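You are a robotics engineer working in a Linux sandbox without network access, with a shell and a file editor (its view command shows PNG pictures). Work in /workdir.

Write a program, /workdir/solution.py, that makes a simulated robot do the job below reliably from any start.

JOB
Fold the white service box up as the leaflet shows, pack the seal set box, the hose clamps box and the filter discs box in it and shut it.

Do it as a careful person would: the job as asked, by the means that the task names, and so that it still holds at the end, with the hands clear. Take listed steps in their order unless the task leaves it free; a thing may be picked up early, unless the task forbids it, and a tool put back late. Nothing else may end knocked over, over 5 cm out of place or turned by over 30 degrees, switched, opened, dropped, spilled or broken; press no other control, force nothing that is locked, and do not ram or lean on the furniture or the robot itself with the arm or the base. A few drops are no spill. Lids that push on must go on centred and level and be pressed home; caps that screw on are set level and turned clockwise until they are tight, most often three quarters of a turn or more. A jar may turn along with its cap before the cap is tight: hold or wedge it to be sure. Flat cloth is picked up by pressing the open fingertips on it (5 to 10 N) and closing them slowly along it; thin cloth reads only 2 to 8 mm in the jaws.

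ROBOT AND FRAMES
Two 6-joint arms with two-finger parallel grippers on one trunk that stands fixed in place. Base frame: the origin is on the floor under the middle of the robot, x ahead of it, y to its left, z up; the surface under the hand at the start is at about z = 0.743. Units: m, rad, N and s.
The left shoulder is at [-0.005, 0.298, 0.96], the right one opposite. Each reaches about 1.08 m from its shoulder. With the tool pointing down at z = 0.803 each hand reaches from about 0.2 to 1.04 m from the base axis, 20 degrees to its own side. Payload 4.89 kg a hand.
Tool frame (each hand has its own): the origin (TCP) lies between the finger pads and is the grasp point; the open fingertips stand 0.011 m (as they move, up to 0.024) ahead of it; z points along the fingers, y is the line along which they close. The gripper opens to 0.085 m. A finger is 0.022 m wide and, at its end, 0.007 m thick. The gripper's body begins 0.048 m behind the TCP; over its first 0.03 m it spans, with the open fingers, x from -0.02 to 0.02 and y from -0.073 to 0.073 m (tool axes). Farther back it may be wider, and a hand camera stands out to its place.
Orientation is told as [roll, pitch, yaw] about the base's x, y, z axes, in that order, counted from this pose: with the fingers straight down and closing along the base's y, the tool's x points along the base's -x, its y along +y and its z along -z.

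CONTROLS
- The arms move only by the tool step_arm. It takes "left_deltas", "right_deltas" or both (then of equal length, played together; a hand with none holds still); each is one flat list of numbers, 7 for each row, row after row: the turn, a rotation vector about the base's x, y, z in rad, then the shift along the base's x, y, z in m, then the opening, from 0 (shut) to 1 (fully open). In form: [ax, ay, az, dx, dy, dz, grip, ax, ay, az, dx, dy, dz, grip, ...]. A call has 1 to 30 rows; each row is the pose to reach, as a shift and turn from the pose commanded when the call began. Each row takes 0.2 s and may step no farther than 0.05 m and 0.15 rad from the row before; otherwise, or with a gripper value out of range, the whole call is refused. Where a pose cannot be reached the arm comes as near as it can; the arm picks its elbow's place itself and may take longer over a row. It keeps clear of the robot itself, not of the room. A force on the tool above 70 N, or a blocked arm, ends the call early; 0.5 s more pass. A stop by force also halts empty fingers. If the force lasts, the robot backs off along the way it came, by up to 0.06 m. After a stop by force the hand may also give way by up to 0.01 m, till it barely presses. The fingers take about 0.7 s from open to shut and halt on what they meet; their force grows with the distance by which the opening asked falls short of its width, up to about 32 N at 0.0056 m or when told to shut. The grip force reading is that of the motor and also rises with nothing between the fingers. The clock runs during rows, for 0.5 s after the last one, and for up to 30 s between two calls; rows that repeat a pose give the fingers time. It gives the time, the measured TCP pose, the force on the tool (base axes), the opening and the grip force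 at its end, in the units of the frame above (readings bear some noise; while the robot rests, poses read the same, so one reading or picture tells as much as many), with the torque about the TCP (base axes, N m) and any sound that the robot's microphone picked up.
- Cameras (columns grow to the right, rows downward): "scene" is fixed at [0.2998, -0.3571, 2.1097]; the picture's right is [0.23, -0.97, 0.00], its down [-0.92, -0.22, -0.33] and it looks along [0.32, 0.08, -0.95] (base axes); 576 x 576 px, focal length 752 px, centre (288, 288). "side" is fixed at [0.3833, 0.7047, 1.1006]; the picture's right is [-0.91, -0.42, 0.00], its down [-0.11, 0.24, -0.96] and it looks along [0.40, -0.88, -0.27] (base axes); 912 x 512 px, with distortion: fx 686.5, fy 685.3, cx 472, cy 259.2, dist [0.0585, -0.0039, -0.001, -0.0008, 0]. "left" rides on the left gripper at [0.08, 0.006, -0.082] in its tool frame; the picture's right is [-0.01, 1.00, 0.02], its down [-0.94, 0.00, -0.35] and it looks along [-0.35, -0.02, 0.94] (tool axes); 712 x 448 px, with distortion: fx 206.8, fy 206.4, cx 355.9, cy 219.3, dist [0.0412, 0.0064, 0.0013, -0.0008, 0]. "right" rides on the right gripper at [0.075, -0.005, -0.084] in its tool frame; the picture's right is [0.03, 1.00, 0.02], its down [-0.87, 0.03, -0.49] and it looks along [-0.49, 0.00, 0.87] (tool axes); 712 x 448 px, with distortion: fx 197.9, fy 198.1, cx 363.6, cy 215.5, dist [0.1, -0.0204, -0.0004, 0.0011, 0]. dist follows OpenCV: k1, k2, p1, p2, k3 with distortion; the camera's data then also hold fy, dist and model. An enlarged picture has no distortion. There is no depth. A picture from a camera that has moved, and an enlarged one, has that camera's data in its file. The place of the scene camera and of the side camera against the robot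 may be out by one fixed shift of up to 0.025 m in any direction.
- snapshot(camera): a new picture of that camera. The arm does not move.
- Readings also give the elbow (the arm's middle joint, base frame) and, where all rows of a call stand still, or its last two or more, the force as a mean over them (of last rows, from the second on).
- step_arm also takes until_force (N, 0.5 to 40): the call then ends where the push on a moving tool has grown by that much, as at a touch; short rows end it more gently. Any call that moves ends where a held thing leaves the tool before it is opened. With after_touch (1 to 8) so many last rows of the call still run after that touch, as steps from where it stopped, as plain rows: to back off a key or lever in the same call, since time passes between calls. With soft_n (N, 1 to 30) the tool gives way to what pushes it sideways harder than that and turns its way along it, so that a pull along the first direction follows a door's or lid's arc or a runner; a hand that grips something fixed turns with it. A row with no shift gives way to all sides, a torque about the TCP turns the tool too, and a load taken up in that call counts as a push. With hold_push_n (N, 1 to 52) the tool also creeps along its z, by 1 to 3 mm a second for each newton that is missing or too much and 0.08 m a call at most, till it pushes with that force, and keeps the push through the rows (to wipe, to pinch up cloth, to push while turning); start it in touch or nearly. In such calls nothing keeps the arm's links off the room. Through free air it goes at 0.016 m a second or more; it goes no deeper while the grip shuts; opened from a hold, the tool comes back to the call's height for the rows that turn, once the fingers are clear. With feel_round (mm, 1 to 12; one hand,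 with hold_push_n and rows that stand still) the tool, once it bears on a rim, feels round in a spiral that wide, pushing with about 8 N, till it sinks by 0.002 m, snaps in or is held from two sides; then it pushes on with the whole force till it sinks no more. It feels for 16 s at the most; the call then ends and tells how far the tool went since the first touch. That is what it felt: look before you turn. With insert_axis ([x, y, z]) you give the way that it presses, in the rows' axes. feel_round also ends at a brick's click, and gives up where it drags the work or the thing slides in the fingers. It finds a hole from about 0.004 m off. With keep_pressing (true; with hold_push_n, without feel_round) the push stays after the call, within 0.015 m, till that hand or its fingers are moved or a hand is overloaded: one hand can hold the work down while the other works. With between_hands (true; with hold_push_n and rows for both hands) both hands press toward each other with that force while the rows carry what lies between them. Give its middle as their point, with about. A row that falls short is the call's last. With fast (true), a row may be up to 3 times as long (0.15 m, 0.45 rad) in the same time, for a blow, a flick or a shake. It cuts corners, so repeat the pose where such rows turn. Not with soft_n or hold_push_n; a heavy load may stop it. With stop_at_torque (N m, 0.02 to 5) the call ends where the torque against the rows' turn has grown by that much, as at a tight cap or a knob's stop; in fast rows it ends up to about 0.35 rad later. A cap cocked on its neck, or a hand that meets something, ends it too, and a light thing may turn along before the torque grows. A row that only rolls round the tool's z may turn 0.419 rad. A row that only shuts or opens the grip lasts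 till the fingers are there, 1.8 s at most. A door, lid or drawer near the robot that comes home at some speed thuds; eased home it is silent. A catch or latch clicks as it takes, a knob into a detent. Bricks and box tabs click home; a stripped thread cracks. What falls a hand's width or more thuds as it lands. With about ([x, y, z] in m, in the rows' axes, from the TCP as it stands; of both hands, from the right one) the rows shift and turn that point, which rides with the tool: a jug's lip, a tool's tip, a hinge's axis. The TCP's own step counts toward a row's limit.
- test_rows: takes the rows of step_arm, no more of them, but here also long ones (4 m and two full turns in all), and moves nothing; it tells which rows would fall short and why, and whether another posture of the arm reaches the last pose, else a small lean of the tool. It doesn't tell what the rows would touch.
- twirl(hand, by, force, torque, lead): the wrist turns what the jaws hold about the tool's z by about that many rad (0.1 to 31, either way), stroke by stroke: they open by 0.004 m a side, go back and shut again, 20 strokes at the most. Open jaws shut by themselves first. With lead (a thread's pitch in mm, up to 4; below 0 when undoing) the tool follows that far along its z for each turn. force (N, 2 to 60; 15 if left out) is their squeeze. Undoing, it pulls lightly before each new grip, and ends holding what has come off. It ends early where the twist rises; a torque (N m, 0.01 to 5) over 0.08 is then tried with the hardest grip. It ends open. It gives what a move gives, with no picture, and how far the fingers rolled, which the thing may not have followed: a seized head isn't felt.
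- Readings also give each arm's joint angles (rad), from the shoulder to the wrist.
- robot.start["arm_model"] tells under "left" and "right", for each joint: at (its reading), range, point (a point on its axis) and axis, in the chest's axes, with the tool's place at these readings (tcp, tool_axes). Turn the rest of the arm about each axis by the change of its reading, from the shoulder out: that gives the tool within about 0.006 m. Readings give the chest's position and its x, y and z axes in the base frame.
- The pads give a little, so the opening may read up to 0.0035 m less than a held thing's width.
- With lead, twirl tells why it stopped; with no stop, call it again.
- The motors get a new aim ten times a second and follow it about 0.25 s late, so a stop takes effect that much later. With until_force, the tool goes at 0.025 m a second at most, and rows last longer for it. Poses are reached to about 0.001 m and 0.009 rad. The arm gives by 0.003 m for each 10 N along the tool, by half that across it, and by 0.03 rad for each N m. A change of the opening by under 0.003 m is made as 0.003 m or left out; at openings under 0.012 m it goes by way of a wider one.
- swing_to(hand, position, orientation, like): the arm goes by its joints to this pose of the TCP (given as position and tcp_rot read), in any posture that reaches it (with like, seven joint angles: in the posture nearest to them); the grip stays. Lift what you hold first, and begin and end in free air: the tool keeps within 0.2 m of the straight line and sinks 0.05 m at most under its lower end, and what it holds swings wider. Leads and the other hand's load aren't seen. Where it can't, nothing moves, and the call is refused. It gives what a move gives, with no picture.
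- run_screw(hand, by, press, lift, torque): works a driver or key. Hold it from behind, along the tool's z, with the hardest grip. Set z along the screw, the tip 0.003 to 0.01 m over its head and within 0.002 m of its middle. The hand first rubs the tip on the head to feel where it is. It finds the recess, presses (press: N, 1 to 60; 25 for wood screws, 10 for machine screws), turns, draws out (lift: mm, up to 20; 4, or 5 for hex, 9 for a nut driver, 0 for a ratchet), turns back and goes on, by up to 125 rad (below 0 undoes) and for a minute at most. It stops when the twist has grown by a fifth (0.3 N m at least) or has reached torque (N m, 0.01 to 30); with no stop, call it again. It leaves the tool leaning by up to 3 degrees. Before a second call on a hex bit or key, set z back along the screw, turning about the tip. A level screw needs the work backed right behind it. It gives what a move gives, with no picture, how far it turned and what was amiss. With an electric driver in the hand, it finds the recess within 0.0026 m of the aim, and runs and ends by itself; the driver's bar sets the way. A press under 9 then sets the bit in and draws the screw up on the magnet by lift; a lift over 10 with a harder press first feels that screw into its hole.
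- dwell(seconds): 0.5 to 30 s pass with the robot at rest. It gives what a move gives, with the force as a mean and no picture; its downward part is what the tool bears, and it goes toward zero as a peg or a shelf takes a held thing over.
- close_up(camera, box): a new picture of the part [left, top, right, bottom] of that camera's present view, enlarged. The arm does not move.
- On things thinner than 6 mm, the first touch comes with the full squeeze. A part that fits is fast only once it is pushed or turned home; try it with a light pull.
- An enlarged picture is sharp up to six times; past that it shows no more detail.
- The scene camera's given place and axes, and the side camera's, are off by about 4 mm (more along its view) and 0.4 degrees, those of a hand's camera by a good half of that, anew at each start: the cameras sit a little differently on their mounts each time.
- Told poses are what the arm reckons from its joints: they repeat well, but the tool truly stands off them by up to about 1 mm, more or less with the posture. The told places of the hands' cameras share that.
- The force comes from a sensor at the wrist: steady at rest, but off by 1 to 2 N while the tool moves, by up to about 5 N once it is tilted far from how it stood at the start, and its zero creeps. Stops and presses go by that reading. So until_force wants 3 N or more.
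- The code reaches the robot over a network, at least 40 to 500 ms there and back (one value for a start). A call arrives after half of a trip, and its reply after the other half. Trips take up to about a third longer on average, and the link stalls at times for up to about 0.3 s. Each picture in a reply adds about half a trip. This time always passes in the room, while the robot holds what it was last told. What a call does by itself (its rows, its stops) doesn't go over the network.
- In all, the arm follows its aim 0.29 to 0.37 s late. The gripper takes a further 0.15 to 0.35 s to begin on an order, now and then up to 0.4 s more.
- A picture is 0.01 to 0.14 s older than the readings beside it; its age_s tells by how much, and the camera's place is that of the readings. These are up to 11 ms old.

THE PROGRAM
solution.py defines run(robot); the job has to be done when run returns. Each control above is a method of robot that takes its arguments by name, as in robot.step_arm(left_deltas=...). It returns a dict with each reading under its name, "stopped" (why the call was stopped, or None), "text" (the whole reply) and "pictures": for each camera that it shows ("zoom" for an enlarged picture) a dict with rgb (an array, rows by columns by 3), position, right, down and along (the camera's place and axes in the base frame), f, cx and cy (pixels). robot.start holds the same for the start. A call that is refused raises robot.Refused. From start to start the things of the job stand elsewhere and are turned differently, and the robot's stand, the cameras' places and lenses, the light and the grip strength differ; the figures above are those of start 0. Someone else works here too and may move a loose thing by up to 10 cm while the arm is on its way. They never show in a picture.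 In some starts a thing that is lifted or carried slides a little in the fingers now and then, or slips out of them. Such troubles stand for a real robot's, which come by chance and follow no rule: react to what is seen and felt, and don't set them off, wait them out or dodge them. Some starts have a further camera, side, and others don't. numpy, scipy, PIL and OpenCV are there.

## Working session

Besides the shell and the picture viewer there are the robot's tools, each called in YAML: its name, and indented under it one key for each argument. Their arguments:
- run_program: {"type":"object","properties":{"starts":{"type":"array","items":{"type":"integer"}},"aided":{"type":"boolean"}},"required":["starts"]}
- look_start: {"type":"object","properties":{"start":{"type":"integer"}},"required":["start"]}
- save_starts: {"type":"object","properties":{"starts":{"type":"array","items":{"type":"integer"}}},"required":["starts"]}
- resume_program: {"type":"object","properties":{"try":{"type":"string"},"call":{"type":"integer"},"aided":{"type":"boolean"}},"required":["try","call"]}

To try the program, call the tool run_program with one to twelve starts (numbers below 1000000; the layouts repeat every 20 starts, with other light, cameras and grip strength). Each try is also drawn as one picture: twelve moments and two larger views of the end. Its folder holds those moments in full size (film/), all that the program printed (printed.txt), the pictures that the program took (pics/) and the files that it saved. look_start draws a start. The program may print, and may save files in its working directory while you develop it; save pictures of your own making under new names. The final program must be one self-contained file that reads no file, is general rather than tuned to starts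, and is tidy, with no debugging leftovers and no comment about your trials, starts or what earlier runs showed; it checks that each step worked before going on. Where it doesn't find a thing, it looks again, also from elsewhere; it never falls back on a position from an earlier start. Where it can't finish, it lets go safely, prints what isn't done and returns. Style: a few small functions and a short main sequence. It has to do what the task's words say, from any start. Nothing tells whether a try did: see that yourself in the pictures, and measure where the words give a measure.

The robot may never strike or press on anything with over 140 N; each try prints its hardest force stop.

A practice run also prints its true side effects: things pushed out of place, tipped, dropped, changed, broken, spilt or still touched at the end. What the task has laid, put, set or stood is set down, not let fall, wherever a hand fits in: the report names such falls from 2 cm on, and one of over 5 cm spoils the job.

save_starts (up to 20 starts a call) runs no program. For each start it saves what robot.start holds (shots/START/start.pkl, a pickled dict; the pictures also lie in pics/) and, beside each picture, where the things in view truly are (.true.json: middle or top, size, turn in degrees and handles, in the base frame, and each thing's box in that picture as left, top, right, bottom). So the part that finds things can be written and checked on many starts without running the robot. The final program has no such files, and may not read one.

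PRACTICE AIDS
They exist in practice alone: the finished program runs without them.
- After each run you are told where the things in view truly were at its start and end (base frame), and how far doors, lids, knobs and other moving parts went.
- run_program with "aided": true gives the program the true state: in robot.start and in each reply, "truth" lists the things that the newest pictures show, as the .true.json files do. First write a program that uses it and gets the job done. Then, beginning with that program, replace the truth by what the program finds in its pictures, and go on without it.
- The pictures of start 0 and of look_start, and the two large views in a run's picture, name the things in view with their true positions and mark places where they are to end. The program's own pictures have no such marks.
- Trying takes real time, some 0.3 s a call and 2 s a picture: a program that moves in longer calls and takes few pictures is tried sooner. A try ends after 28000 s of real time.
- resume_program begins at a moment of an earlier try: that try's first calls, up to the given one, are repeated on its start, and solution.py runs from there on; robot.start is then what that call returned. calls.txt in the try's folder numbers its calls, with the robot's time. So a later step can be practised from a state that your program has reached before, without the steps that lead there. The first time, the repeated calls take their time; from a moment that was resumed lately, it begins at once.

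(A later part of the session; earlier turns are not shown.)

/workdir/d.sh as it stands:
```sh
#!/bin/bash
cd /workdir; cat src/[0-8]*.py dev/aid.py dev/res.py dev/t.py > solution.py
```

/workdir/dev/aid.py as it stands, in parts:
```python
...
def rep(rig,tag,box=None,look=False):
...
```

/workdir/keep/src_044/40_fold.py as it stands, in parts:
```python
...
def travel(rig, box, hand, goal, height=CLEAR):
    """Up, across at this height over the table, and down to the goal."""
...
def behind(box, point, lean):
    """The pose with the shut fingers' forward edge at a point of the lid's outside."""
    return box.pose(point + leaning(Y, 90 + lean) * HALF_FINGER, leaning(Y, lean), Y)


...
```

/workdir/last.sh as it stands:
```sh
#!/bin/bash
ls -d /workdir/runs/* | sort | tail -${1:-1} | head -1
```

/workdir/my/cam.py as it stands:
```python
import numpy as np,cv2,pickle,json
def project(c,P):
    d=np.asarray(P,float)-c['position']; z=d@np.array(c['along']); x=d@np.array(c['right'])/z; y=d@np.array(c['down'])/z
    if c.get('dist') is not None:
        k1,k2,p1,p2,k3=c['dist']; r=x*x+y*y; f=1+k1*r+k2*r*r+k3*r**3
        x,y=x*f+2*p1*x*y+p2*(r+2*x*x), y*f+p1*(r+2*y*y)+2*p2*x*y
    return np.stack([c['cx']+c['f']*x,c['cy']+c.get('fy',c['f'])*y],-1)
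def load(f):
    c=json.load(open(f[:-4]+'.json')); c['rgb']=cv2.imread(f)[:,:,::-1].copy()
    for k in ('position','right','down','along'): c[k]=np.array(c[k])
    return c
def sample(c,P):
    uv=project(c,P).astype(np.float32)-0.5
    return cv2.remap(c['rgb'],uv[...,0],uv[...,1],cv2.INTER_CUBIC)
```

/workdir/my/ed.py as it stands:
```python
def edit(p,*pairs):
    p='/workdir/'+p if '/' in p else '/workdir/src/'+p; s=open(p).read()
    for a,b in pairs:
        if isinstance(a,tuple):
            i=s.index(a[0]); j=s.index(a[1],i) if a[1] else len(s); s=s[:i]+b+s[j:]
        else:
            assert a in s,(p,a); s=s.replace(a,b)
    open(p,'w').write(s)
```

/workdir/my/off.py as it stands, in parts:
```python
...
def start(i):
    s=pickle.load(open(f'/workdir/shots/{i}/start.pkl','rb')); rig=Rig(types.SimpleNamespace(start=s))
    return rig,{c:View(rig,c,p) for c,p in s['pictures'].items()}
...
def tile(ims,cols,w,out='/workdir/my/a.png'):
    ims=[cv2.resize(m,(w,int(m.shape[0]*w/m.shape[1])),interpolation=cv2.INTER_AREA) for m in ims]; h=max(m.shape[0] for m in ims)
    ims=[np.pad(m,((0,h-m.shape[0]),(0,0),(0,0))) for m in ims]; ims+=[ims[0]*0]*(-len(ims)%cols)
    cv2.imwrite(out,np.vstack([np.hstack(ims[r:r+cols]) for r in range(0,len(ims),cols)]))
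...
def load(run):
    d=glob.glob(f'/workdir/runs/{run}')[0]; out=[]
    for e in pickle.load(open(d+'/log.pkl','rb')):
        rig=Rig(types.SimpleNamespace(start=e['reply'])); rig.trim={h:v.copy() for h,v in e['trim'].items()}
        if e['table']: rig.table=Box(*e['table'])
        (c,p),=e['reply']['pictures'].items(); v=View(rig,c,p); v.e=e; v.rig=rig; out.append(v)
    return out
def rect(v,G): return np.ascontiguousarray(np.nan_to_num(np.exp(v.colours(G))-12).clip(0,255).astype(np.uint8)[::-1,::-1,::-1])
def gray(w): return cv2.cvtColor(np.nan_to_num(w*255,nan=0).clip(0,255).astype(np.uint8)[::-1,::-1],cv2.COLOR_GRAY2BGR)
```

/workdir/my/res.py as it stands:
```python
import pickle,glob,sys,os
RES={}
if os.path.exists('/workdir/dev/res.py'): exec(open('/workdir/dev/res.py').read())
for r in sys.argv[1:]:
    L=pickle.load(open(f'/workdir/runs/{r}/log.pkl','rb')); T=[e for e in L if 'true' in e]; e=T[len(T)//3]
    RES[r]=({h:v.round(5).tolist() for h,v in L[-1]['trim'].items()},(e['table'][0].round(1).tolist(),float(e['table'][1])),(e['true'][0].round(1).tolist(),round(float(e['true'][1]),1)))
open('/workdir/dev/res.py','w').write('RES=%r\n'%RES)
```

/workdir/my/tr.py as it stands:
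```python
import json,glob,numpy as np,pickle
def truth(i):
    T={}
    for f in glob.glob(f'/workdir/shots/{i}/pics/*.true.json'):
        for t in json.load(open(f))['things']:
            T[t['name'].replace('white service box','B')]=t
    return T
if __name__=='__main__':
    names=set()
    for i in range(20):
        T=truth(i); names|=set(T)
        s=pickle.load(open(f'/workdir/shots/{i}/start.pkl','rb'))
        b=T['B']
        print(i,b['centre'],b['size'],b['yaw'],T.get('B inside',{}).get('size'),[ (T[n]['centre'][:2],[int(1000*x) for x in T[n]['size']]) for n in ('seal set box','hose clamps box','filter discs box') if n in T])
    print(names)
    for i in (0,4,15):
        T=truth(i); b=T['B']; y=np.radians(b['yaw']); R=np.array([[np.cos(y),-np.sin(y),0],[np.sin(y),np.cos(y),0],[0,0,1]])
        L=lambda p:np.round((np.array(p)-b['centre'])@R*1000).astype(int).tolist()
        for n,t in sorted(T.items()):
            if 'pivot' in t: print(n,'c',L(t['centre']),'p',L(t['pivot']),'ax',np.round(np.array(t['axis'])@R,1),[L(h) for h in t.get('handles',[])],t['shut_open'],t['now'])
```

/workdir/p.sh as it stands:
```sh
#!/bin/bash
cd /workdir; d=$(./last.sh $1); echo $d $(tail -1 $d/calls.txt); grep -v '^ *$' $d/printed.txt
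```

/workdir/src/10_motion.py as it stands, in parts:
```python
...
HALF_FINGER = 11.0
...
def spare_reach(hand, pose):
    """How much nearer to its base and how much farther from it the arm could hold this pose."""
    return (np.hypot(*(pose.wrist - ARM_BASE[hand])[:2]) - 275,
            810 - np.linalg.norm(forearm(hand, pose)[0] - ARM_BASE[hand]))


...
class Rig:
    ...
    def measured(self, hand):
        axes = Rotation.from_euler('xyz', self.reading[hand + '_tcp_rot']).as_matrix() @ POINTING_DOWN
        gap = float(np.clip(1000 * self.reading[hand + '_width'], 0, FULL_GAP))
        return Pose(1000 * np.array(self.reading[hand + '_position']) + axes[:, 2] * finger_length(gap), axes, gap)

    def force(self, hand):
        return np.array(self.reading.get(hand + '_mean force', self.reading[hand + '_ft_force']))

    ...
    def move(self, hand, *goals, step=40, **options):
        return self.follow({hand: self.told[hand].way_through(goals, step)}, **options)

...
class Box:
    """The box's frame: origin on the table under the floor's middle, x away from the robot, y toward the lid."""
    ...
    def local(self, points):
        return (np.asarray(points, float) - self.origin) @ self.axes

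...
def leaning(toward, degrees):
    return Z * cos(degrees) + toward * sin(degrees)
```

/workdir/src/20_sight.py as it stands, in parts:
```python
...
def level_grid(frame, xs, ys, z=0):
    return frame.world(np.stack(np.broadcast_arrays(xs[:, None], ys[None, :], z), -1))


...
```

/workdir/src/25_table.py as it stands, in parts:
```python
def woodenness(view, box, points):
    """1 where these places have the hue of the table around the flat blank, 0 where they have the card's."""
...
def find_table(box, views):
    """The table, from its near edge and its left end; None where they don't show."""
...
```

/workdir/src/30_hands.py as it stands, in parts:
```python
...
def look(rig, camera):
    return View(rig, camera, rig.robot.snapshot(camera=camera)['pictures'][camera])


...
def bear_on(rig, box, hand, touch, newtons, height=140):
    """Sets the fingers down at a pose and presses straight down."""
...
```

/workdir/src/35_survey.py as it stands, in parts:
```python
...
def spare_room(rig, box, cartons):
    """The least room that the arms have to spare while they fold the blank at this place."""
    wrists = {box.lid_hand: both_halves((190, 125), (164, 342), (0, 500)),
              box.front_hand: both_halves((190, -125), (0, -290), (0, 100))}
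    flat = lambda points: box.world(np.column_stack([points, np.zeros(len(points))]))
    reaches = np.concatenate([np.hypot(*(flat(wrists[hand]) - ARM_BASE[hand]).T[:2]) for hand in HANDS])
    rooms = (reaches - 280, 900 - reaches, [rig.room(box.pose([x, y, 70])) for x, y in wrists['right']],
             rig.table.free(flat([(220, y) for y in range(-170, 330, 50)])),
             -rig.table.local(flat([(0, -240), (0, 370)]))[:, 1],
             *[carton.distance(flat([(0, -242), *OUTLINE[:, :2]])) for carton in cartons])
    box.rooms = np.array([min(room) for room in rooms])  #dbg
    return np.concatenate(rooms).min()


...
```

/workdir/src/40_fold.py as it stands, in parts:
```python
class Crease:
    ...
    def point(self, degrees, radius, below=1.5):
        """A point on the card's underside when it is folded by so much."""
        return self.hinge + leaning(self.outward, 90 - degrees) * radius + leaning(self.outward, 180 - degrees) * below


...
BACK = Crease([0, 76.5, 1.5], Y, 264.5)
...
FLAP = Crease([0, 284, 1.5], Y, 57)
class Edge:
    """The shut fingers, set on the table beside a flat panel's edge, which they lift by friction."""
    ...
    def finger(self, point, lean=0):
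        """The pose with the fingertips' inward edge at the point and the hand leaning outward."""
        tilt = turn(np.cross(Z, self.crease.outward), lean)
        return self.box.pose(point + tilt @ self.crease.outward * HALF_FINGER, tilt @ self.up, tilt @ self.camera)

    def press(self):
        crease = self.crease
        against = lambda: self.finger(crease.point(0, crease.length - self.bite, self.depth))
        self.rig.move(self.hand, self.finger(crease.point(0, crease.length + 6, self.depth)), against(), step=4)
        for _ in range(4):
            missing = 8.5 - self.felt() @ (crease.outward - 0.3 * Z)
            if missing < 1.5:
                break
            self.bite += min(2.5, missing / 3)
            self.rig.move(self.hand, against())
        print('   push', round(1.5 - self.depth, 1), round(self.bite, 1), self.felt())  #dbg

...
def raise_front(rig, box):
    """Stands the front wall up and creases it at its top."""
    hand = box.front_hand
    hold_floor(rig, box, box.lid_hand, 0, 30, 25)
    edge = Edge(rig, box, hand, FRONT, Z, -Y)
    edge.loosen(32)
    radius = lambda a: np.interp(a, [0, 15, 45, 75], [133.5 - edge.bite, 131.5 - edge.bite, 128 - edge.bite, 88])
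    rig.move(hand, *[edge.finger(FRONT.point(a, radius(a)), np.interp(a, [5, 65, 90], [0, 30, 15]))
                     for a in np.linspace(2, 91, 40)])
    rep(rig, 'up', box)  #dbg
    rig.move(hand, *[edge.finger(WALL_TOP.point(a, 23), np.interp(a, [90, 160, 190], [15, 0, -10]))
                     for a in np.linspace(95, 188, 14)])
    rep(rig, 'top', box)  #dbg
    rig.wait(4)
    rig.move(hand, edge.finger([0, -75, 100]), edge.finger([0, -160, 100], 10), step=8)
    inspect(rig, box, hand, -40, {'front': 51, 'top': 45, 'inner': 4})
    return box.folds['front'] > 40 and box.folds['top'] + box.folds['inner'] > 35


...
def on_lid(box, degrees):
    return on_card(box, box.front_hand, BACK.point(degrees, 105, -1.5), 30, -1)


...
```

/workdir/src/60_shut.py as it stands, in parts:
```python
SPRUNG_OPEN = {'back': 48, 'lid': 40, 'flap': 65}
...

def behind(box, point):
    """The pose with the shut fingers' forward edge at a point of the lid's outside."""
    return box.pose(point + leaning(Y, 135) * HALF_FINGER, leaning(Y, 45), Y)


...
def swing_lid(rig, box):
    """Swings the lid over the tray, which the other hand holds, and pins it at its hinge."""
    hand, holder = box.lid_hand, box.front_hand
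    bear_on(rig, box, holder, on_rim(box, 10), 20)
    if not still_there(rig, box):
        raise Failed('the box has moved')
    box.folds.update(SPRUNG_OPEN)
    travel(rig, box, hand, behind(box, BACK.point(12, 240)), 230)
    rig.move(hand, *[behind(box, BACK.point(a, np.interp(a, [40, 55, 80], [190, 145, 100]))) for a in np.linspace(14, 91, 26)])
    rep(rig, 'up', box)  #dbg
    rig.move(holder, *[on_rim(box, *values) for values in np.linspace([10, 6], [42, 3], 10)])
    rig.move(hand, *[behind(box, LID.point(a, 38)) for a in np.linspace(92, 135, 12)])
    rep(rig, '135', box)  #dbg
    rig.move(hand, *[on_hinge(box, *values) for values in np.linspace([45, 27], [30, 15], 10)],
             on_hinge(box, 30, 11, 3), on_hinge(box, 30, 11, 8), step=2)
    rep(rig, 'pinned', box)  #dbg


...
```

```bash
cd /workdir; cat > dev/t.py <<'E'
def trial(rig):
    box=Box([633.2920225 , -51.25720232, 741.32891209],37.75482629)
    def show(t): print(t,box.local(rig.measured('left').tip),rig.force('left')@box.axes,rig.reading['left_joint angles'],rig.reading['left_width'],spare_reach('left',rig.told['left']))
    e=Edge.__new__(Edge); e.rig,e.box,e.hand,e.crease,e.up,e.camera=rig,box,'left',FLAP,Z,Y
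    rig.told['left']=e.finger(FLAP.point(0,63,-8)); show('free')
    for d in (3.5,5.5):
        rig.move('left',e.finger(FLAP.point(0,63,d)),step=3); show(d)
    for r in (61,59,57,55.5):
        rig.move('left',e.finger(FLAP.point(0,r,5.5))); show(r)
E
./d.sh
```

```text
(no output)
```

resume_program:
  try: "065_start27"
  call: 208
  aided: true

```text
start 27: the program ran to its end; ended at 673 s after 7 calls; force stops 0; side effects: kit pack lid is still touched; kit pack flap is still touched; picture: runs/066_start27/film.png
truly, at the start (base frame, m): white service box middle [0.696, -0.045, 0.741], turned 52.0 degrees; seal set box middle [0.823, -0.39, 0.749], turned -166.0 degrees; white service box inside top [0.694, -0.044, 0.743], turned 52.0 degrees; hose clamps box middle [0.966, -0.161, 0.749], turned 172.0 degrees; filter discs box middle [0.743, -0.282, 0.749], turned -25.0 degrees; white service box back wall middle [0.61, 0.023, 0.741], turned to -0.0 degrees (shut 90.0, open 0.0); white service box right back ear middle [0.692, 0.116, 0.741], turned to 0.0 degrees (shut 90.0, open 0.0); white service box lid middle [0.528, 0.087, 0.741], turned to -0.0 degrees (shut 90.0, open 0.0); white service box right lid wing middle [0.595, 0.177, 0.741], turned to 0.0 degrees (shut 90.0, open 0.0); white service box right side middle [0.773, 0.052, 0.741], turned to -0.0 degrees (shut 90.0, open 0.0); white service box left back ear middle [0.538, -0.079, 0.741], turned to 0.0 degrees (shut 90.0, open 0.0); white service box left lid wing middle [0.457, 0.002, 0.741], turned to 0.0 degrees (shut 90.0, open 0.0); white service box lid flap middle [0.451, 0.149, 0.741], turned to -0.0 degrees (shut 90.0, open 0.0); white service box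 left side middle [0.619, -0.143, 0.741], turned to -0.0 degrees (shut 90.0, open 0.0); white service box front wall middle [0.781, -0.113, 0.741], turned to -0.0 degrees (shut 90.0, open 0.0); white service box right front ear middle [0.853, -0.012, 0.741], turned to -0.0 degrees (shut 90.0, open 0.0)
truly, at the end (base frame, m): white service box middle [0.628, -0.045, 0.78], turned 38.0 degrees; seal set box middle [0.823, -0.39, 0.749], turned -166.0 degrees; white service box inside top [0.627, -0.043, 0.78], turned 38.0 degrees; hose clamps box middle [0.966, -0.161, 0.749], turned 172.0 degrees; filter discs box middle [0.729, -0.297, 0.749], turned -6.0 degrees; white service box lid middle [0.503, 0.117, 0.741], turned to 2.1 degrees (shut 90.0, open 0.0); white service box lid flap middle [0.443, 0.196, 0.742], turned to 1.2 degrees (shut 90.0, open 0.0); white service box back wall middle [0.567, 0.035, 0.743], turned to 26.0 degrees (shut 90.0, open 0.0); white service box left lid wing middle [0.434, 0.068, 0.766], turned to 94.6 degrees (shut 90.0, open 0.0); white service box right lid wing middle [0.568, 0.172, 0.766], turned to 95.0 degrees (shut 90.0, open 0.0); white service box left back ear middle [0.531, -0.02, 0.775], turned to 92.7 degrees (shut 90.0, open 0.0); white service box right back ear middle [0.629, 0.056, 0.775], turned to 92.6 degrees (shut 90.0, open 0.0); white service box left side middle [0.546, -0.088, 0.809], turned to 90.0 degrees (shut 90.0, open 0.0); white service box right side middle [0.691, 0.024, 0.809], turned to 89.8 degrees (shut 90.0, open 0.0); white service box inner wall middle [0.656, -0.081, 0.842], turned to 90.3 degrees (shut 90.0, open 0.0); white service box wall top middle [0.649, -0.072, 0.872], turned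 to 89.0 degrees (shut 90.0, open 0.0)
truly, parts that move: white service box back wall turns from 90 (shut) to 0 (open) degrees: -0 at the start, -0 to 84.2 on the way, 26 at the end; white service box right back ear turns from 90 (shut) to 0 (open) degrees: 0 at the start, -30.2 to 159.7 on the way, 92.6 at the end; white service box lid turns from 90 (shut) to 0 (open) degrees: -0 at the start, -0 to 7.4 on the way, 2.1 at the end; white service box right lid wing turns from 90 (shut) to 0 (open) degrees: 0 at the start, 0 to 161.1 on the way, 95 at the end; white service box right side turns from 90 (shut) to 0 (open) degrees: -0 at the start, -0 to 147.7 on the way, 89.8 at the end; white service box left back ear turns from 90 (shut) to 0 (open) degrees: 0 at the start, -49.5 to 159.9 on the way, 92.7 at the end; white service box left lid wing turns from 90 (shut) to 0 (open) degrees: 0 at the start, 0 to 160.4 on the way, 94.6 at the end; white service box lid flap turns from 90 (shut) to 0 (open) degrees: -0 at the start, -0 to 5.5 on the way, 1.2 at the end
```

```bash
cd /workdir; ./p.sh | grep -v '^ *$' | cut -c1-220; grep -v '^ *$' runs/065_start27/printed.txt | head -16 | cut -c1-200
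```

```text
/workdir/runs/066_start27 215 672.2 s snapshot
free [ -0.2 357.8   9.3] [ 0.6 -0.2  0.3] [0.148, 0.264, 0.0, 2.433, 2.693, 1.571, -0.764] 0.0 (np.float64(126.0054747390966), np.float64(526.2122399190202))
3.5 [ -0.3 357.6  -1.3] [0.9 0.8 2.9] [0.148, 0.297, 0.0, 2.438, 2.731, 1.571, -0.763] 0.0 (np.float64(126.0054747390966), np.float64(528.2891597748))
5.5 [ -0.3 357.6  -1.4] [-1.6  1.4  8.9] [0.147, 0.297, 0.0, 2.438, 2.733, 1.567, -0.766] 0.0 (np.float64(126.0054747390966), np.float64(528.6039491158598))
61 [ -0.2 357.2  -1.3] [-1.   6.9 12.4] [0.15, 0.298, 0.0, 2.435, 2.73, 1.571, -0.763] 0.0 (np.float64(127.82978544175648), np.float64(526.6924322837685))
59 [ -0.3 354.2  -1.1] [-0.3  6.1 12.1] [0.155, 0.304, 0.0, 2.428, 2.728, 1.571, -0.757] 0.0 (np.float64(129.65575654792673), np.float64(524.7799367665932))
57 [  0.3 352.7  -1.1] [-0.5  7.6 12.4] [0.157, 0.305, 0.0, 2.424, 2.724, 1.573, -0.754] 0.0 (np.float64(131.48336568142406), np.float64(522.8664785913847))
55.5 [  0.  351.5  -1.2] [-0.3  9.1 13.2] [0.161, 0.307, 0.0, 2.419, 2.721, 1.573, -0.75] 0.0 (np.float64(132.85513424124122), np.float64(521.4307626618364))
[7] END t=672 FL [-5.8  7.  13.2] FR [-1.5  0.7 29.1] sL=90 sR=90 ebL=93 ebR=93 wt=89 iw=90 bw=26 lid=2 wL=95 wR=95 flap=1 B=([0.628, -0.045, 0.78], 38.0, 28)
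blank [0.67, 0.66, 0.67]
agreed 0.8356164383561644 [696.9 -45.5 741.3] 51.6118686352707 {'left': [0.36, 1.25, -0.27, -0.08, -0.03, 0.13], 'right': [0.68, -1.21, 0.39, 0.07, 0.06, -0.04]}
table 0.43 37.0 -178 613 other 0.08
goal [ 120. -580.    0.] [ -0.   16.2  73.1  65.8 210.  123.  104.7  -1.4]
   still 1.00 [-0.9 -1.1  0. ]
level [np.float64(740.4139962346386), np.float64(741.3139482625511)]
[27] slid t=78 FL [1.  0.2 0.4] FR [-0.1 -0.5 -0.5] B=([0.632, -0.05, 0.742], 38.0, 0)
[31] look fit 0.92 moved [3.7 1.5] err [ 0.9 -0.9] -0.1
[38] look fit 0.84 moved [ 0.4 -0.4] err [ 1.5 -1.4] -0.0
   push -0.8 3.6 [12.2  0.6  1.6]
[43] first t=119 FL [-2.5  0.9 31.2] FR [11.5  1.1  0.3] sR=22 B=([0.631, -0.05, 0.741], 38.0, 0)
   push -0.8 3.6 [ 9.7 -0.9  1.8]
[46] end t=130 FL [-2.1  0.1 30.6] FR [ 7.8  0.5 12.4] sR=145 efR=-20 ebR=-20 B=([0.631, -0.051, 0.741], 38.0, 0)
[50] look fit 0.88 moved [-0.7 -0.1] err [ 1.1 -1.6] -0.0 side1 87/86 ear11 -14/-14 ear1-1 -16/-14
[57] look fit 0.89 moved [ 0.1 -0.3] err [ 1.1 -1.8] -0.1
   push -4.0 1.5 [-11.2  -2.7   1. ]
```

```bash
cd /workdir; cat > dev/t.py <<'E'
def trial(rig):
    box=Box([633.2920225 , -51.25720232, 741.32891209],37.75482629)
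    def show(t): print(t,box.local(rig.measured('left').tip),rig.force('left')@box.axes,rig.force('right')@box.axes,rig.reading['left_joint angles'],rig.reading['left_width'])
    print(rig.robot.start['text'][:1500]); show('after')
    look(rig,'left'); look(rig,'side'); rep(rig,'x',box)
E
./d.sh
```

```text
(no output)
```

resume_program:
  try: "065_start27"
  call: 211
  aided: true

```text
start 27: the program ran to its end; ended at 671 s after 3 calls; force stops 1, the hardest at 70 N; side effects: kit pack lid is still touched; picture: runs/067_start27/film.png
truly, at the start (base frame, m): white service box middle [0.696, -0.045, 0.741], turned 52.0 degrees; seal set box middle [0.823, -0.39, 0.749], turned -166.0 degrees; white service box inside top [0.694, -0.044, 0.743], turned 52.0 degrees; hose clamps box middle [0.966, -0.161, 0.749], turned 172.0 degrees; filter discs box middle [0.743, -0.282, 0.749], turned -25.0 degrees; white service box back wall middle [0.61, 0.023, 0.741], turned to -0.0 degrees (shut 90.0, open 0.0); white service box right back ear middle [0.692, 0.116, 0.741], turned to 0.0 degrees (shut 90.0, open 0.0); white service box lid middle [0.528, 0.087, 0.741], turned to -0.0 degrees (shut 90.0, open 0.0); white service box right lid wing middle [0.595, 0.177, 0.741], turned to 0.0 degrees (shut 90.0, open 0.0); white service box right side middle [0.773, 0.052, 0.741], turned to -0.0 degrees (shut 90.0, open 0.0); white service box left back ear middle [0.538, -0.079, 0.741], turned to 0.0 degrees (shut 90.0, open 0.0); white service box left lid wing middle [0.457, 0.002, 0.741], turned to 0.0 degrees (shut 90.0, open 0.0); white service box lid flap middle [0.451, 0.149, 0.741], turned to -0.0 degrees (shut 90.0, open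 0.0); white service box left side middle [0.619, -0.143, 0.741], turned to -0.0 degrees (shut 90.0, open 0.0); white service box front wall middle [0.781, -0.113, 0.741], turned to -0.0 degrees (shut 90.0, open 0.0); white service box right front ear middle [0.853, -0.012, 0.741], turned to -0.0 degrees (shut 90.0, open 0.0)
truly, at the end (base frame, m): white service box middle [0.628, -0.045, 0.78], turned 38.0 degrees; seal set box middle [0.823, -0.39, 0.749], turned -166.0 degrees; white service box inside top [0.627, -0.043, 0.781], turned 38.0 degrees; hose clamps box middle [0.966, -0.161, 0.749], turned 172.0 degrees; filter discs box middle [0.729, -0.297, 0.749], turned -6.0 degrees; white service box lid middle [0.503, 0.117, 0.741], turned to 2.1 degrees (shut 90.0, open 0.0); white service box lid flap middle [0.443, 0.196, 0.742], turned to 1.3 degrees (shut 90.0, open 0.0); white service box back wall middle [0.567, 0.035, 0.743], turned to 26.0 degrees (shut 90.0, open 0.0); white service box left lid wing middle [0.434, 0.068, 0.766], turned to 94.6 degrees (shut 90.0, open 0.0); white service box right lid wing middle [0.568, 0.172, 0.766], turned to 95.0 degrees (shut 90.0, open 0.0); white service box right back ear middle [0.629, 0.056, 0.775], turned to 92.6 degrees (shut 90.0, open 0.0); white service box right side middle [0.691, 0.024, 0.809], turned to 89.8 degrees (shut 90.0, open 0.0); white service box inner wall middle [0.656, -0.081, 0.842], turned to 90.3 degrees (shut 90.0, open 0.0); white service box wall top middle [0.649, -0.072, 0.872], turned to 89.0 degrees (shut 90.0, open 0.0); white service box front wall middle [0.66, -0.086, 0.845], turned to 89.6 degrees (shut 90.0, open 0.0); white service box right front ear middle [0.707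, -0.046, 0.843], turned to 89.6 degrees (shut 90.0, open 0.0)
truly, parts that move: white service box back wall turns from 90 (shut) to 0 (open) degrees: -0 at the start, -0 to 26 on the way, 26 at the end; white service box right back ear turns from 90 (shut) to 0 (open) degrees: 0 at the start, 0 to 92.6 on the way, 92.6 at the end; white service box lid turns from 90 (shut) to 0 (open) degrees: -0 at the start, -0 to 2.1 on the way, 2.1 at the end; white service box right lid wing turns from 90 (shut) to 0 (open) degrees: 0 at the start, 0 to 95 on the way, 95 at the end; white service box right side turns from 90 (shut) to 0 (open) degrees: -0 at the start, -0 to 89.8 on the way, 89.8 at the end; white service box left back ear turns from 90 (shut) to 0 (open) degrees: 0 at the start, 0 to 92.7 on the way, 92.7 at the end; white service box left lid wing turns from 90 (shut) to 0 (open) degrees: 0 at the start, 0 to 94.6 on the way, 94.6 at the end; white service box lid flap turns from 90 (shut) to 0 (open) degrees: -0 at the start, -0 to 1.3 on the way, 1.3 at the end
```

```bash
cd /workdir; ./p.sh | grep -v '^ *$' | cut -c1-260
```

```text
/workdir/runs/067_start27 214 670.1 s snapshot
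clock: 668.4
left_position: [0.4174, 0.2275, 0.7643]
left_tcp_rot: [-0.004, 0.002, -0.911]
left_ft_force: [-0.3, 0.7, 2.7]
left_ft_torque: [-0.03, 0.1, 0.03]
left_width: 0.0
left_gripper_force: 23.0
left_joint angles: [0.157, 0.304, 0.0, 2.426, 2.724, 1.569, -0.756]
left_elbow: [0.1841, 0.3931, 1.366]
right_position: [0.5247, 0.0892, 0.7705]
right_tcp_rot: [0.012, 0.534, -0.909]
right_ft_force: [-1.3, 0.3, 2.8]
right_ft_torque: [0.06, -0.16, -0.07]
right_width: 0.0
right_gripper_force: 19.3
right_joint angles: [0.452, 0.752, 0.0, 1.616, 2.262, 1.047, 1.337]
right_elbow: [0.3182, -0.2869, 1.2698]
left joints allow a turn about the tool's z of: [2.269, -3.665]
chest position: [-0.0002, 0.0, 0.96]
chest axes: [[1.0, 0.0, 0.0001], [0.0, 1.0, 0.0001], [-0.0001, -0.0001, 1.0]]
stops so far: 1, the hardest at 70 N
stopped in row 3 (left hand): the force on the tool passed its limit at 70 N (the readings are from after the stop); the commanded pose is now the measured one
after [ -0.1 352.6  -1. ] [0.2 0.7 2.7] [-0.8  1.   2.8] [0.157, 0.304, 0.0, 2.426, 2.724, 1.569, -0.756] 0.0
[2] x t=668 FL [0.2 0.7 2.7] FR [-0.8  1.   2.8] sR=90 efR=90 ebR=93 fw=90 wt=89 iw=90 bw=26 lid=2 wL=95 wR=95 flap=1 B=([0.628, -0.045, 0.78], 38.0, 28)
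[3] END t=668 FL [-0.3  0.7  2.7] FR [-1.3  0.3  2.8] 
```

```bash
cd /workdir; grep -rh 'hardest press' runs/*/printed.txt | head -5; cat > dev/t.py <<'E'
def trial(rig):
    rng=np.random.default_rng(0)
    for step in (4,1.5):
      out=[]
      for k in range(30):
        box=Box(np.array([633.2920225 , -51.25720232, 741.32891209])+(k>0)*rng.normal(0,[.3,.3,.2]),37.75482629+(k>0)*rng.normal(0,.1))
        e=Edge.__new__(Edge); e.rig,e.box,e.hand,e.crease,e.up,e.camera=rig,box,'left',FLAP,Z,Y
        try:
            rig.move('left',e.finger(FLAP.point(0,63,5.5)),step=3)
            rig.move('left',e.finger(FLAP.point(0,63,3.6)),e.finger(FLAP.point(0,55.5,3.6)),step=step)
            out.append('%.0f'%(rig.force('left')@box.axes)[1]+''.join(l for l in rig.reading['text'].split('\n') if 'hardest press' in l))
        except Failed as t:
            out.append(str(t)[30:80]); bear_on(rig,box,'right',on_lid(box,0),32,0)
      print(step,out)
E
./d.sh
```

```text
   ! 15 hardest press of base, trunk or arm so far: 52 N
   ! 16 hardest press of base, trunk or arm so far: 58 N
   ! 17 hardest press of base, trunk or arm so far: 237 N
   ! 18 hardest press of base, trunk or arm so far: 237 N
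   ! 19 hardest press of base, trunk or arm so far: 237 N
```

resume_program:
  try: "065_start27"
  call: 208

```text
start 27: the program ran to its end; ended at 897 s after 125 calls; force stops 1, the hardest at 70 N; side effects: kit pack lid is still touched; picture: runs/068_start27/film.png
truly, at the start (base frame, m): white service box middle [0.696, -0.045, 0.741], turned 52.0 degrees; seal set box middle [0.823, -0.39, 0.749], turned -166.0 degrees; white service box inside top [0.694, -0.044, 0.743], turned 52.0 degrees; hose clamps box middle [0.966, -0.161, 0.749], turned 172.0 degrees; filter discs box middle [0.743, -0.282, 0.749], turned -25.0 degrees; white service box back wall middle [0.61, 0.023, 0.741], turned to -0.0 degrees (shut 90.0, open 0.0); white service box right back ear middle [0.692, 0.116, 0.741], turned to 0.0 degrees (shut 90.0, open 0.0); white service box lid middle [0.528, 0.087, 0.741], turned to -0.0 degrees (shut 90.0, open 0.0); white service box right lid wing middle [0.595, 0.177, 0.741], turned to 0.0 degrees (shut 90.0, open 0.0); white service box right side middle [0.773, 0.052, 0.741], turned to -0.0 degrees (shut 90.0, open 0.0); white service box left back ear middle [0.538, -0.079, 0.741], turned to 0.0 degrees (shut 90.0, open 0.0); white service box left lid wing middle [0.457, 0.002, 0.741], turned to 0.0 degrees (shut 90.0, open 0.0); white service box lid flap middle [0.451, 0.149, 0.741], turned to -0.0 degrees (shut 90.0, open 0.0); white service box left side middle [0.619, -0.143, 0.741], turned to -0.0 degrees (shut 90.0, open 0.0); white service box front wall middle [0.781, -0.113, 0.741], turned to -0.0 degrees (shut 90.0, open 0.0); white service box right front ear middle [0.853, -0.012,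 0.741], turned to -0.0 degrees (shut 90.0, open 0.0)
truly, at the end (base frame, m): white service box middle [0.628, -0.045, 0.779], turned 38.0 degrees; seal set box middle [0.823, -0.39, 0.749], turned -166.0 degrees; white service box inside top [0.627, -0.043, 0.78], turned 38.0 degrees; hose clamps box middle [0.966, -0.161, 0.749], turned 172.0 degrees; filter discs box middle [0.729, -0.297, 0.749], turned -6.0 degrees; white service box lid middle [0.503, 0.117, 0.741], turned to 2.1 degrees (shut 90.0, open 0.0); white service box lid flap middle [0.443, 0.195, 0.741], turned to 0.0 degrees (shut 90.0, open 0.0); white service box back wall middle [0.567, 0.035, 0.743], turned to 25.3 degrees (shut 90.0, open 0.0); white service box left lid wing middle [0.434, 0.068, 0.766], turned to 94.6 degrees (shut 90.0, open 0.0); white service box right lid wing middle [0.568, 0.171, 0.766], turned to 94.9 degrees (shut 90.0, open 0.0); white service box left back ear middle [0.531, -0.021, 0.775], turned to 92.6 degrees (shut 90.0, open 0.0); white service box right back ear middle [0.629, 0.055, 0.775], turned to 92.6 degrees (shut 90.0, open 0.0); white service box left side middle [0.547, -0.089, 0.808], turned to 90.0 degrees (shut 90.0, open 0.0); white service box right side middle [0.692, 0.023, 0.808], turned to 89.8 degrees (shut 90.0, open 0.0); white service box inner wall middle [0.657, -0.082, 0.84], turned to 90.4 degrees (shut 90.0, open 0.0); white service box wall top middle [0.65, -0.073, 0.871], turned to 89.0 degrees (shut 90.0, open 0.0)
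truly, parts that move: white service box back wall turns from 90 (shut) to 0 (open) degrees: -0 at the start, -0 to 26 on the way, 25.3 at the end; white service box right back ear turns from 90 (shut) to 0 (open) degrees: 0 at the start, 0 to 92.6 on the way, 92.6 at the end; white service box lid turns from 90 (shut) to 0 (open) degrees: -0 at the start, -0 to 3.9 on the way, 2.1 at the end; white service box right lid wing turns from 90 (shut) to 0 (open) degrees: 0 at the start, 0 to 95 on the way, 94.9 at the end; white service box right side turns from 90 (shut) to 0 (open) degrees: -0 at the start, -0 to 89.8 on the way, 89.8 at the end; white service box left back ear turns from 90 (shut) to 0 (open) degrees: 0 at the start, 0 to 92.7 on the way, 92.6 at the end; white service box left lid wing turns from 90 (shut) to 0 (open) degrees: 0 at the start, 0 to 94.6 on the way, 94.6 at the end; white service box lid flap turns from 90 (shut) to 0 (open) degrees: -0 at the start, -0 to 1.3 on the way, 0 at the end
```

```bash
cd /workdir; ./p.sh | grep -v '^ *$' | cut -c1-900
```

```text
/workdir/runs/068_start27 333 896.3 s snapshot
   ! 46 stopped in row 3 (left hand): the force on the tool passed its limit at 70 N (the readings are from after the stop); the commanded pose is now the measured one
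4 ['5', '4', '5', '5', '6', '5', '7', '4', '3', '5', '1', '5', '4', '5', '5', '6', '3', '5', '5', '4', '5', '2', 'the force on the tool passed its limit at 70 N (th', '4', '4', '1', '4', '-0', '3', '2']
1.5 ['0', '3', '3', '1', '3', '2', '4', '2', '1', '4', '2', '3', '1', '1', '4', '2', '1', '4', '2', '2', '5', '1', '1', '2', '1', '3', '1', '1', '4', '4']
```

```bash
cd /workdir; cat > dev/t.py <<'E'
def trial(rig):
    rng=np.random.default_rng(1); out={4:[],1.5:[]}
    for k in range(110):
      for step in out:
        box=Box(np.array([633.2920225 , -51.25720232, 741.32891209])+rng.normal(0,[.3,.3,.2]),37.75482629+rng.normal(0,.1))
        e=Edge.__new__(Edge); e.rig,e.box,e.hand,e.crease,e.up,e.camera=rig,box,'left',FLAP,Z,Y
        try:
            rig.move('left',e.finger(FLAP.point(0,63,3.6)),e.finger(FLAP.point(0,63,3.6)),e.finger(FLAP.point(0,55.5,3.6)),step=step)
            out[step].append('%.0f'%(rig.force('left')@box.axes)[1])
        except Failed as t:
            out[step].append('STOP'); bear_on(rig,box,'right',on_lid(box,0),32,0)
    for s in out: print(s,' '.join(out[s]))
E
./d.sh
```

```text
(no output)
```

resume_program:
  try: "065_start27"
  call: 208

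```text
start 27: the program ran to its end; ended at 1272 s after 225 calls; force stops 1, the hardest at 70 N; side effects: kit pack lid is still touched; kit pack flap is still touched; picture: runs/069_start27/film.png
truly, at the start (base frame, m): white service box middle [0.696, -0.045, 0.741], turned 52.0 degrees; seal set box middle [0.823, -0.39, 0.749], turned -166.0 degrees; white service box inside top [0.694, -0.044, 0.743], turned 52.0 degrees; hose clamps box middle [0.966, -0.161, 0.749], turned 172.0 degrees; filter discs box middle [0.743, -0.282, 0.749], turned -25.0 degrees; white service box back wall middle [0.61, 0.023, 0.741], turned to -0.0 degrees (shut 90.0, open 0.0); white service box right back ear middle [0.692, 0.116, 0.741], turned to 0.0 degrees (shut 90.0, open 0.0); white service box lid middle [0.528, 0.087, 0.741], turned to -0.0 degrees (shut 90.0, open 0.0); white service box right lid wing middle [0.595, 0.177, 0.741], turned to 0.0 degrees (shut 90.0, open 0.0); white service box right side middle [0.773, 0.052, 0.741], turned to -0.0 degrees (shut 90.0, open 0.0); white service box left back ear middle [0.538, -0.079, 0.741], turned to 0.0 degrees (shut 90.0, open 0.0); white service box left lid wing middle [0.457, 0.002, 0.741], turned to 0.0 degrees (shut 90.0, open 0.0); white service box lid flap middle [0.451, 0.149, 0.741], turned to -0.0 degrees (shut 90.0, open 0.0); white service box left side middle [0.619, -0.143, 0.741], turned to -0.0 degrees (shut 90.0, open 0.0); white service box front wall middle [0.781, -0.113, 0.741], turned to -0.0 degrees (shut 90.0, open 0.0); white service box right front ear middle [0.853, -0.012, 0.741], turned to -0.0 degrees (shut 90.0, open 0.0)
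truly, at the end (base frame, m): white service box middle [0.629, -0.045, 0.779], turned 38.0 degrees; seal set box middle [0.823, -0.39, 0.749], turned -166.0 degrees; white service box inside top [0.628, -0.043, 0.779], turned 38.0 degrees; hose clamps box middle [0.966, -0.161, 0.749], turned 172.0 degrees; filter discs box middle [0.729, -0.297, 0.749], turned -6.0 degrees; white service box lid middle [0.504, 0.117, 0.741], turned to 1.9 degrees (shut 90.0, open 0.0); white service box lid flap middle [0.443, 0.196, 0.741], turned to 0.0 degrees (shut 90.0, open 0.0); white service box back wall middle [0.568, 0.035, 0.743], turned to 25.5 degrees (shut 90.0, open 0.0); white service box left lid wing middle [0.434, 0.068, 0.766], turned to 94.5 degrees (shut 90.0, open 0.0); white service box right lid wing middle [0.569, 0.172, 0.766], turned to 94.9 degrees (shut 90.0, open 0.0); white service box left back ear middle [0.532, -0.02, 0.775], turned to 92.6 degrees (shut 90.0, open 0.0); white service box right back ear middle [0.63, 0.056, 0.775], turned to 92.5 degrees (shut 90.0, open 0.0); white service box left side middle [0.547, -0.089, 0.808], turned to 89.9 degrees (shut 90.0, open 0.0); white service box right side middle [0.692, 0.023, 0.808], turned to 89.6 degrees (shut 90.0, open 0.0); white service box inner wall middle [0.658, -0.081, 0.84], turned to 90.5 degrees (shut 90.0, open 0.0); white service box wall top middle [0.651, -0.072, 0.87], turned to 88.9 degrees (shut 90.0, open 0.0)
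truly, parts that move: white service box back wall turns from 90 (shut) to 0 (open) degrees: -0 at the start, -0 to 26 on the way, 25.5 at the end; white service box right back ear turns from 90 (shut) to 0 (open) degrees: 0 at the start, 0 to 92.6 on the way, 92.5 at the end; white service box lid turns from 90 (shut) to 0 (open) degrees: -0 at the start, -0 to 4 on the way, 1.9 at the end; white service box right lid wing turns from 90 (shut) to 0 (open) degrees: 0 at the start, 0 to 95 on the way, 94.9 at the end; white service box right side turns from 90 (shut) to 0 (open) degrees: -0 at the start, -0 to 89.8 on the way, 89.6 at the end; white service box left back ear turns from 90 (shut) to 0 (open) degrees: 0 at the start, 0 to 92.7 on the way, 92.6 at the end; white service box left lid wing turns from 90 (shut) to 0 (open) degrees: 0 at the start, 0 to 94.6 on the way, 94.5 at the end; white service box lid flap turns from 90 (shut) to 0 (open) degrees: -0 at the start, -0 to 1.3 on the way, 0 at the end
```

```bash
cd /workdir; ./p.sh | grep -v '^ *$' | cut -c1-500
```

```text
/workdir/runs/069_start27 433 1271.2 s snapshot
   ! 7 stopped in row 5 (left hand): the force on the tool passed its limit at 70 N (the readings are from after the stop); the commanded pose is now the measured one
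4 5 5 7 STOP 3 3 5 5 4 3 4 3 3 6 3 7 5 4 5 4 6 6 6 7 5 5 3 4 4 4 4 3 3 5 0 6 4 3 4 4 4 3 4 3 4 3 4 4 3 5 3 4 4 5 5 5 4 3 5 5 3 6 6 3 5 5 5 5 4 5 4 5 5 3 6 5 3 4 4 4 4 4 3 3 5 4 7 5 5 4 3 4 3 4 4 5 5 6 5 3 4 4 4 5 3 2 6 4 5 5
1.5 5 4 5 3 4 3 5 3 2 6 5 2 4 4 5 5 5 4 4 4 4 3 4 4 3 4 3 3 3 3 5 5 3 4 4 4 4 5 4 2 4 6 2 3 6 4 3 3 4 4 1 3 4 3 4 4 5 4 3 4 5 4 1 4 5 5 3 5 5 5 4 4 6 5 2 4 4 3 7 4 5 3 7 6 4 4 3 4 1 4 4 5 5 4 6 3 4 3 2 4 5 2 4 3 6 2 3 7 4 4
```

```bash
cd /workdir; python3 - <<'E'
import sys; sys.path.insert(0,'my')
from ed import edit
edit('src/40_fold.py',("against(), step=4)","against(), step=1.5)"))
edit('src/60_shut.py',
('''def behind(box, point):''','''def behind(box, point, lean=45):'''),
('''point + leaning(Y, 135) * HALF_FINGER, leaning(Y, 45), Y)''','''point + leaning(Y, 90 + lean) * HALF_FINGER, leaning(Y, lean), Y)'''),
('''    box.folds.update(SPRUNG_OPEN)
    travel(rig, box, hand, behind(box, BACK.point(12, 240)), 230)''','''    travel(rig, box, hand, behind(box, BACK.point(12, 235), 30), 230)'''),
('''    rep(rig, 'up', box)  #dbg
''','''    rep(rig, 'up', box)  #dbg
    box.folds.update(SPRUNG_OPEN)
'''))
edit('src/35_survey.py',("(0, 500)","(0, 480)"))
E
grep -h -E '^table|^goal' runs/0{59,60,61,65}_*/printed.txt | paste - - | cut -c1-150; echo trial=None > dev/t.py
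```

```text
table 0.31 12.5 -124 544 other 0.07	goal [ 180. -560.    0.] [  3.4  26.3   1.8   0.  190.   38.7 159.2 139.8]
table 0.68 12.5 -226 580 other 0.12	goal [ 120. -550.    0.] [  7.2  30.4  14.1  85.6 180.   96.4 119.8 197.2]
table 0.48 -6.5 -238 652 other 0.07	goal [ 120. -450.    0.] [ 83.6  65.3  69.5  95.   80.  207.7 255.4 237.9]
table 0.55 -5.0 -178 508 other 0.11	goal [ 180. -500.    0.] [ 19.8 185.4  80.4  25.5 130.  184.2 151.3 294.3]
table 0.43 37.0 -178 613 other 0.08	goal [ 120. -590.    0.] [  8.1  13.9  64.9  65.  220.  112.3 154.7   4.9]
table 0.35 11.0 -145 559 other 0.10	goal [ 180. -550.    0.] [  6.5  32.3   8.    5.  180.  187.7 101.8]
table 0.45 8.5 -214 565 other 0.08	goal [ 120. -570.    0.] [ 98.   -6.   -7.4 110.5 200.   67.  211.4  71.1]
table 0.34 -15.5 -166 562 other 0.06	goal [ 120. -490.    0.] [104.  125.4  59.   53.9 120.  228.9 151.1  85.7]
table 0.35 -4.0 -175 559 other 0.08	goal [ 120. -530.    0.] [216.4  23.2  22.5 105.  160.   74.8 159.6 180.5]
table 0.37 -5.0 -253 616 other 0.12	goal [ 120. -460.    0.] [141.1  99.1  88.9 110.7  90.  213.2 223.5 113.3]
table 0.14 1.0 -112 526 other 0.04	goal [ 120. -530.    0.] [144.3  19.8  21.5  35.4 160.  152.3  66.7]
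table 0.41 1.5 -193 556 other 0.10	goal [ 120. -480.    0.] [ 47.4  50.8  52.1  53.9 110.  226.4 175.6  75.8]
table 0.27 -4.0 -172 562 other 0.11	goal [ 120. -490.    0.] [134.9  99.2  62.3  61.8 120.  117.3 249.2 111.8]
table 0.43 37.0 -178 613 other 0.08	goal [ 120. -580.    0.] [  0.   16.1  73.1  65.8 210.  123.5 104.4  -1.4]
table 0.35 11.0 -145 559 other 0.10	goal [ 180. -540.    0.] [  6.2  28.   16.4   5.  170.  199.1 137.9  51.1]
table 0.21 -13.0 -172 583 other 0.07	goal [ 120. -450.    0.] [123.8 107.6  75.6  81.4  80.  218.2 215.5 125.6]
table 0.35 -4.0 -175 559 other 0.08	goal [ 120. -530.    0.] [216.3  23.3  22.5 103.1 160.   79.9 156.9 124.9]
table 0.43 37.0 -178 613 other 0.08	goal [ 120. -580.    0.] [ -0.   16.2  73.1  65.8 210.  123.  104.7  -1.4]
table 0.35 0.0 -136 634 other 0.10	goal [ 120. -430.    0.] [ 93.6  77.4 119.7  45.   60.  175.8 318.5 317.3]
table 0.33 0.0 -235 475 other 0.07	goal [ 200. -340.    0.] [ 18.6  47.   10.3  10.  100.  174.  288.7 268.6]
table 0.13 12.5 -124 628 other 0.05	goal [ 180. -540.    0.] [ 14.6  14.3  21.2  35.  170.   96.2  60.  120. ]
table 0.1 8.0 -148 640 other 0.04	table 0.13 8.0 -148 637 other 0.04
goal [ 120. -520.    0.] [ 62.6  28.3  40.2  20.  150.  182.5  87.  221.1]	table 0.23 -10.0 -169 577 other 0.09
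goal [ 120. -440.    0.] [187.9  61.5  95.7  75.2  70.  289.   99.8 161.4]	
```

```bash
cd /workdir; cat > my/tab.py <<'E'
import sys; sys.path.insert(0,'/workdir/my')
from off import *
ims=[]
for r in sys.argv[1:]:
    V=load(r)[:8]; t=[l for l in open(f'/workdir/runs/{r}/printed.txt') if l.startswith('agreed')][0]
    o=[float(x) for x in t.split('[')[1].split(']')[0].split()]; h=float(t.split(']')[1].split()[0]); box=Box(o,h)
    grid = level_grid(Box(box.origin, 0), np.arange(-500, 500, 4), np.arange(-700, 900, 4))
    W=np.nanmean([woodenness(v,box,grid) for v in V],0)
    ims+=[rect(V[4],grid),gray(W/1.6)]
    find_table(box,V)
tile(ims,2,560)
E
python3 my/tab.py 065_start36 065_start37 061_start26
```

```text
table 0.13 12.5 -124 634 other 0.05
table 0.09 8.0 -148 640 other 0.04
table 0.28 -4.0 -169 562 other 0.11
```

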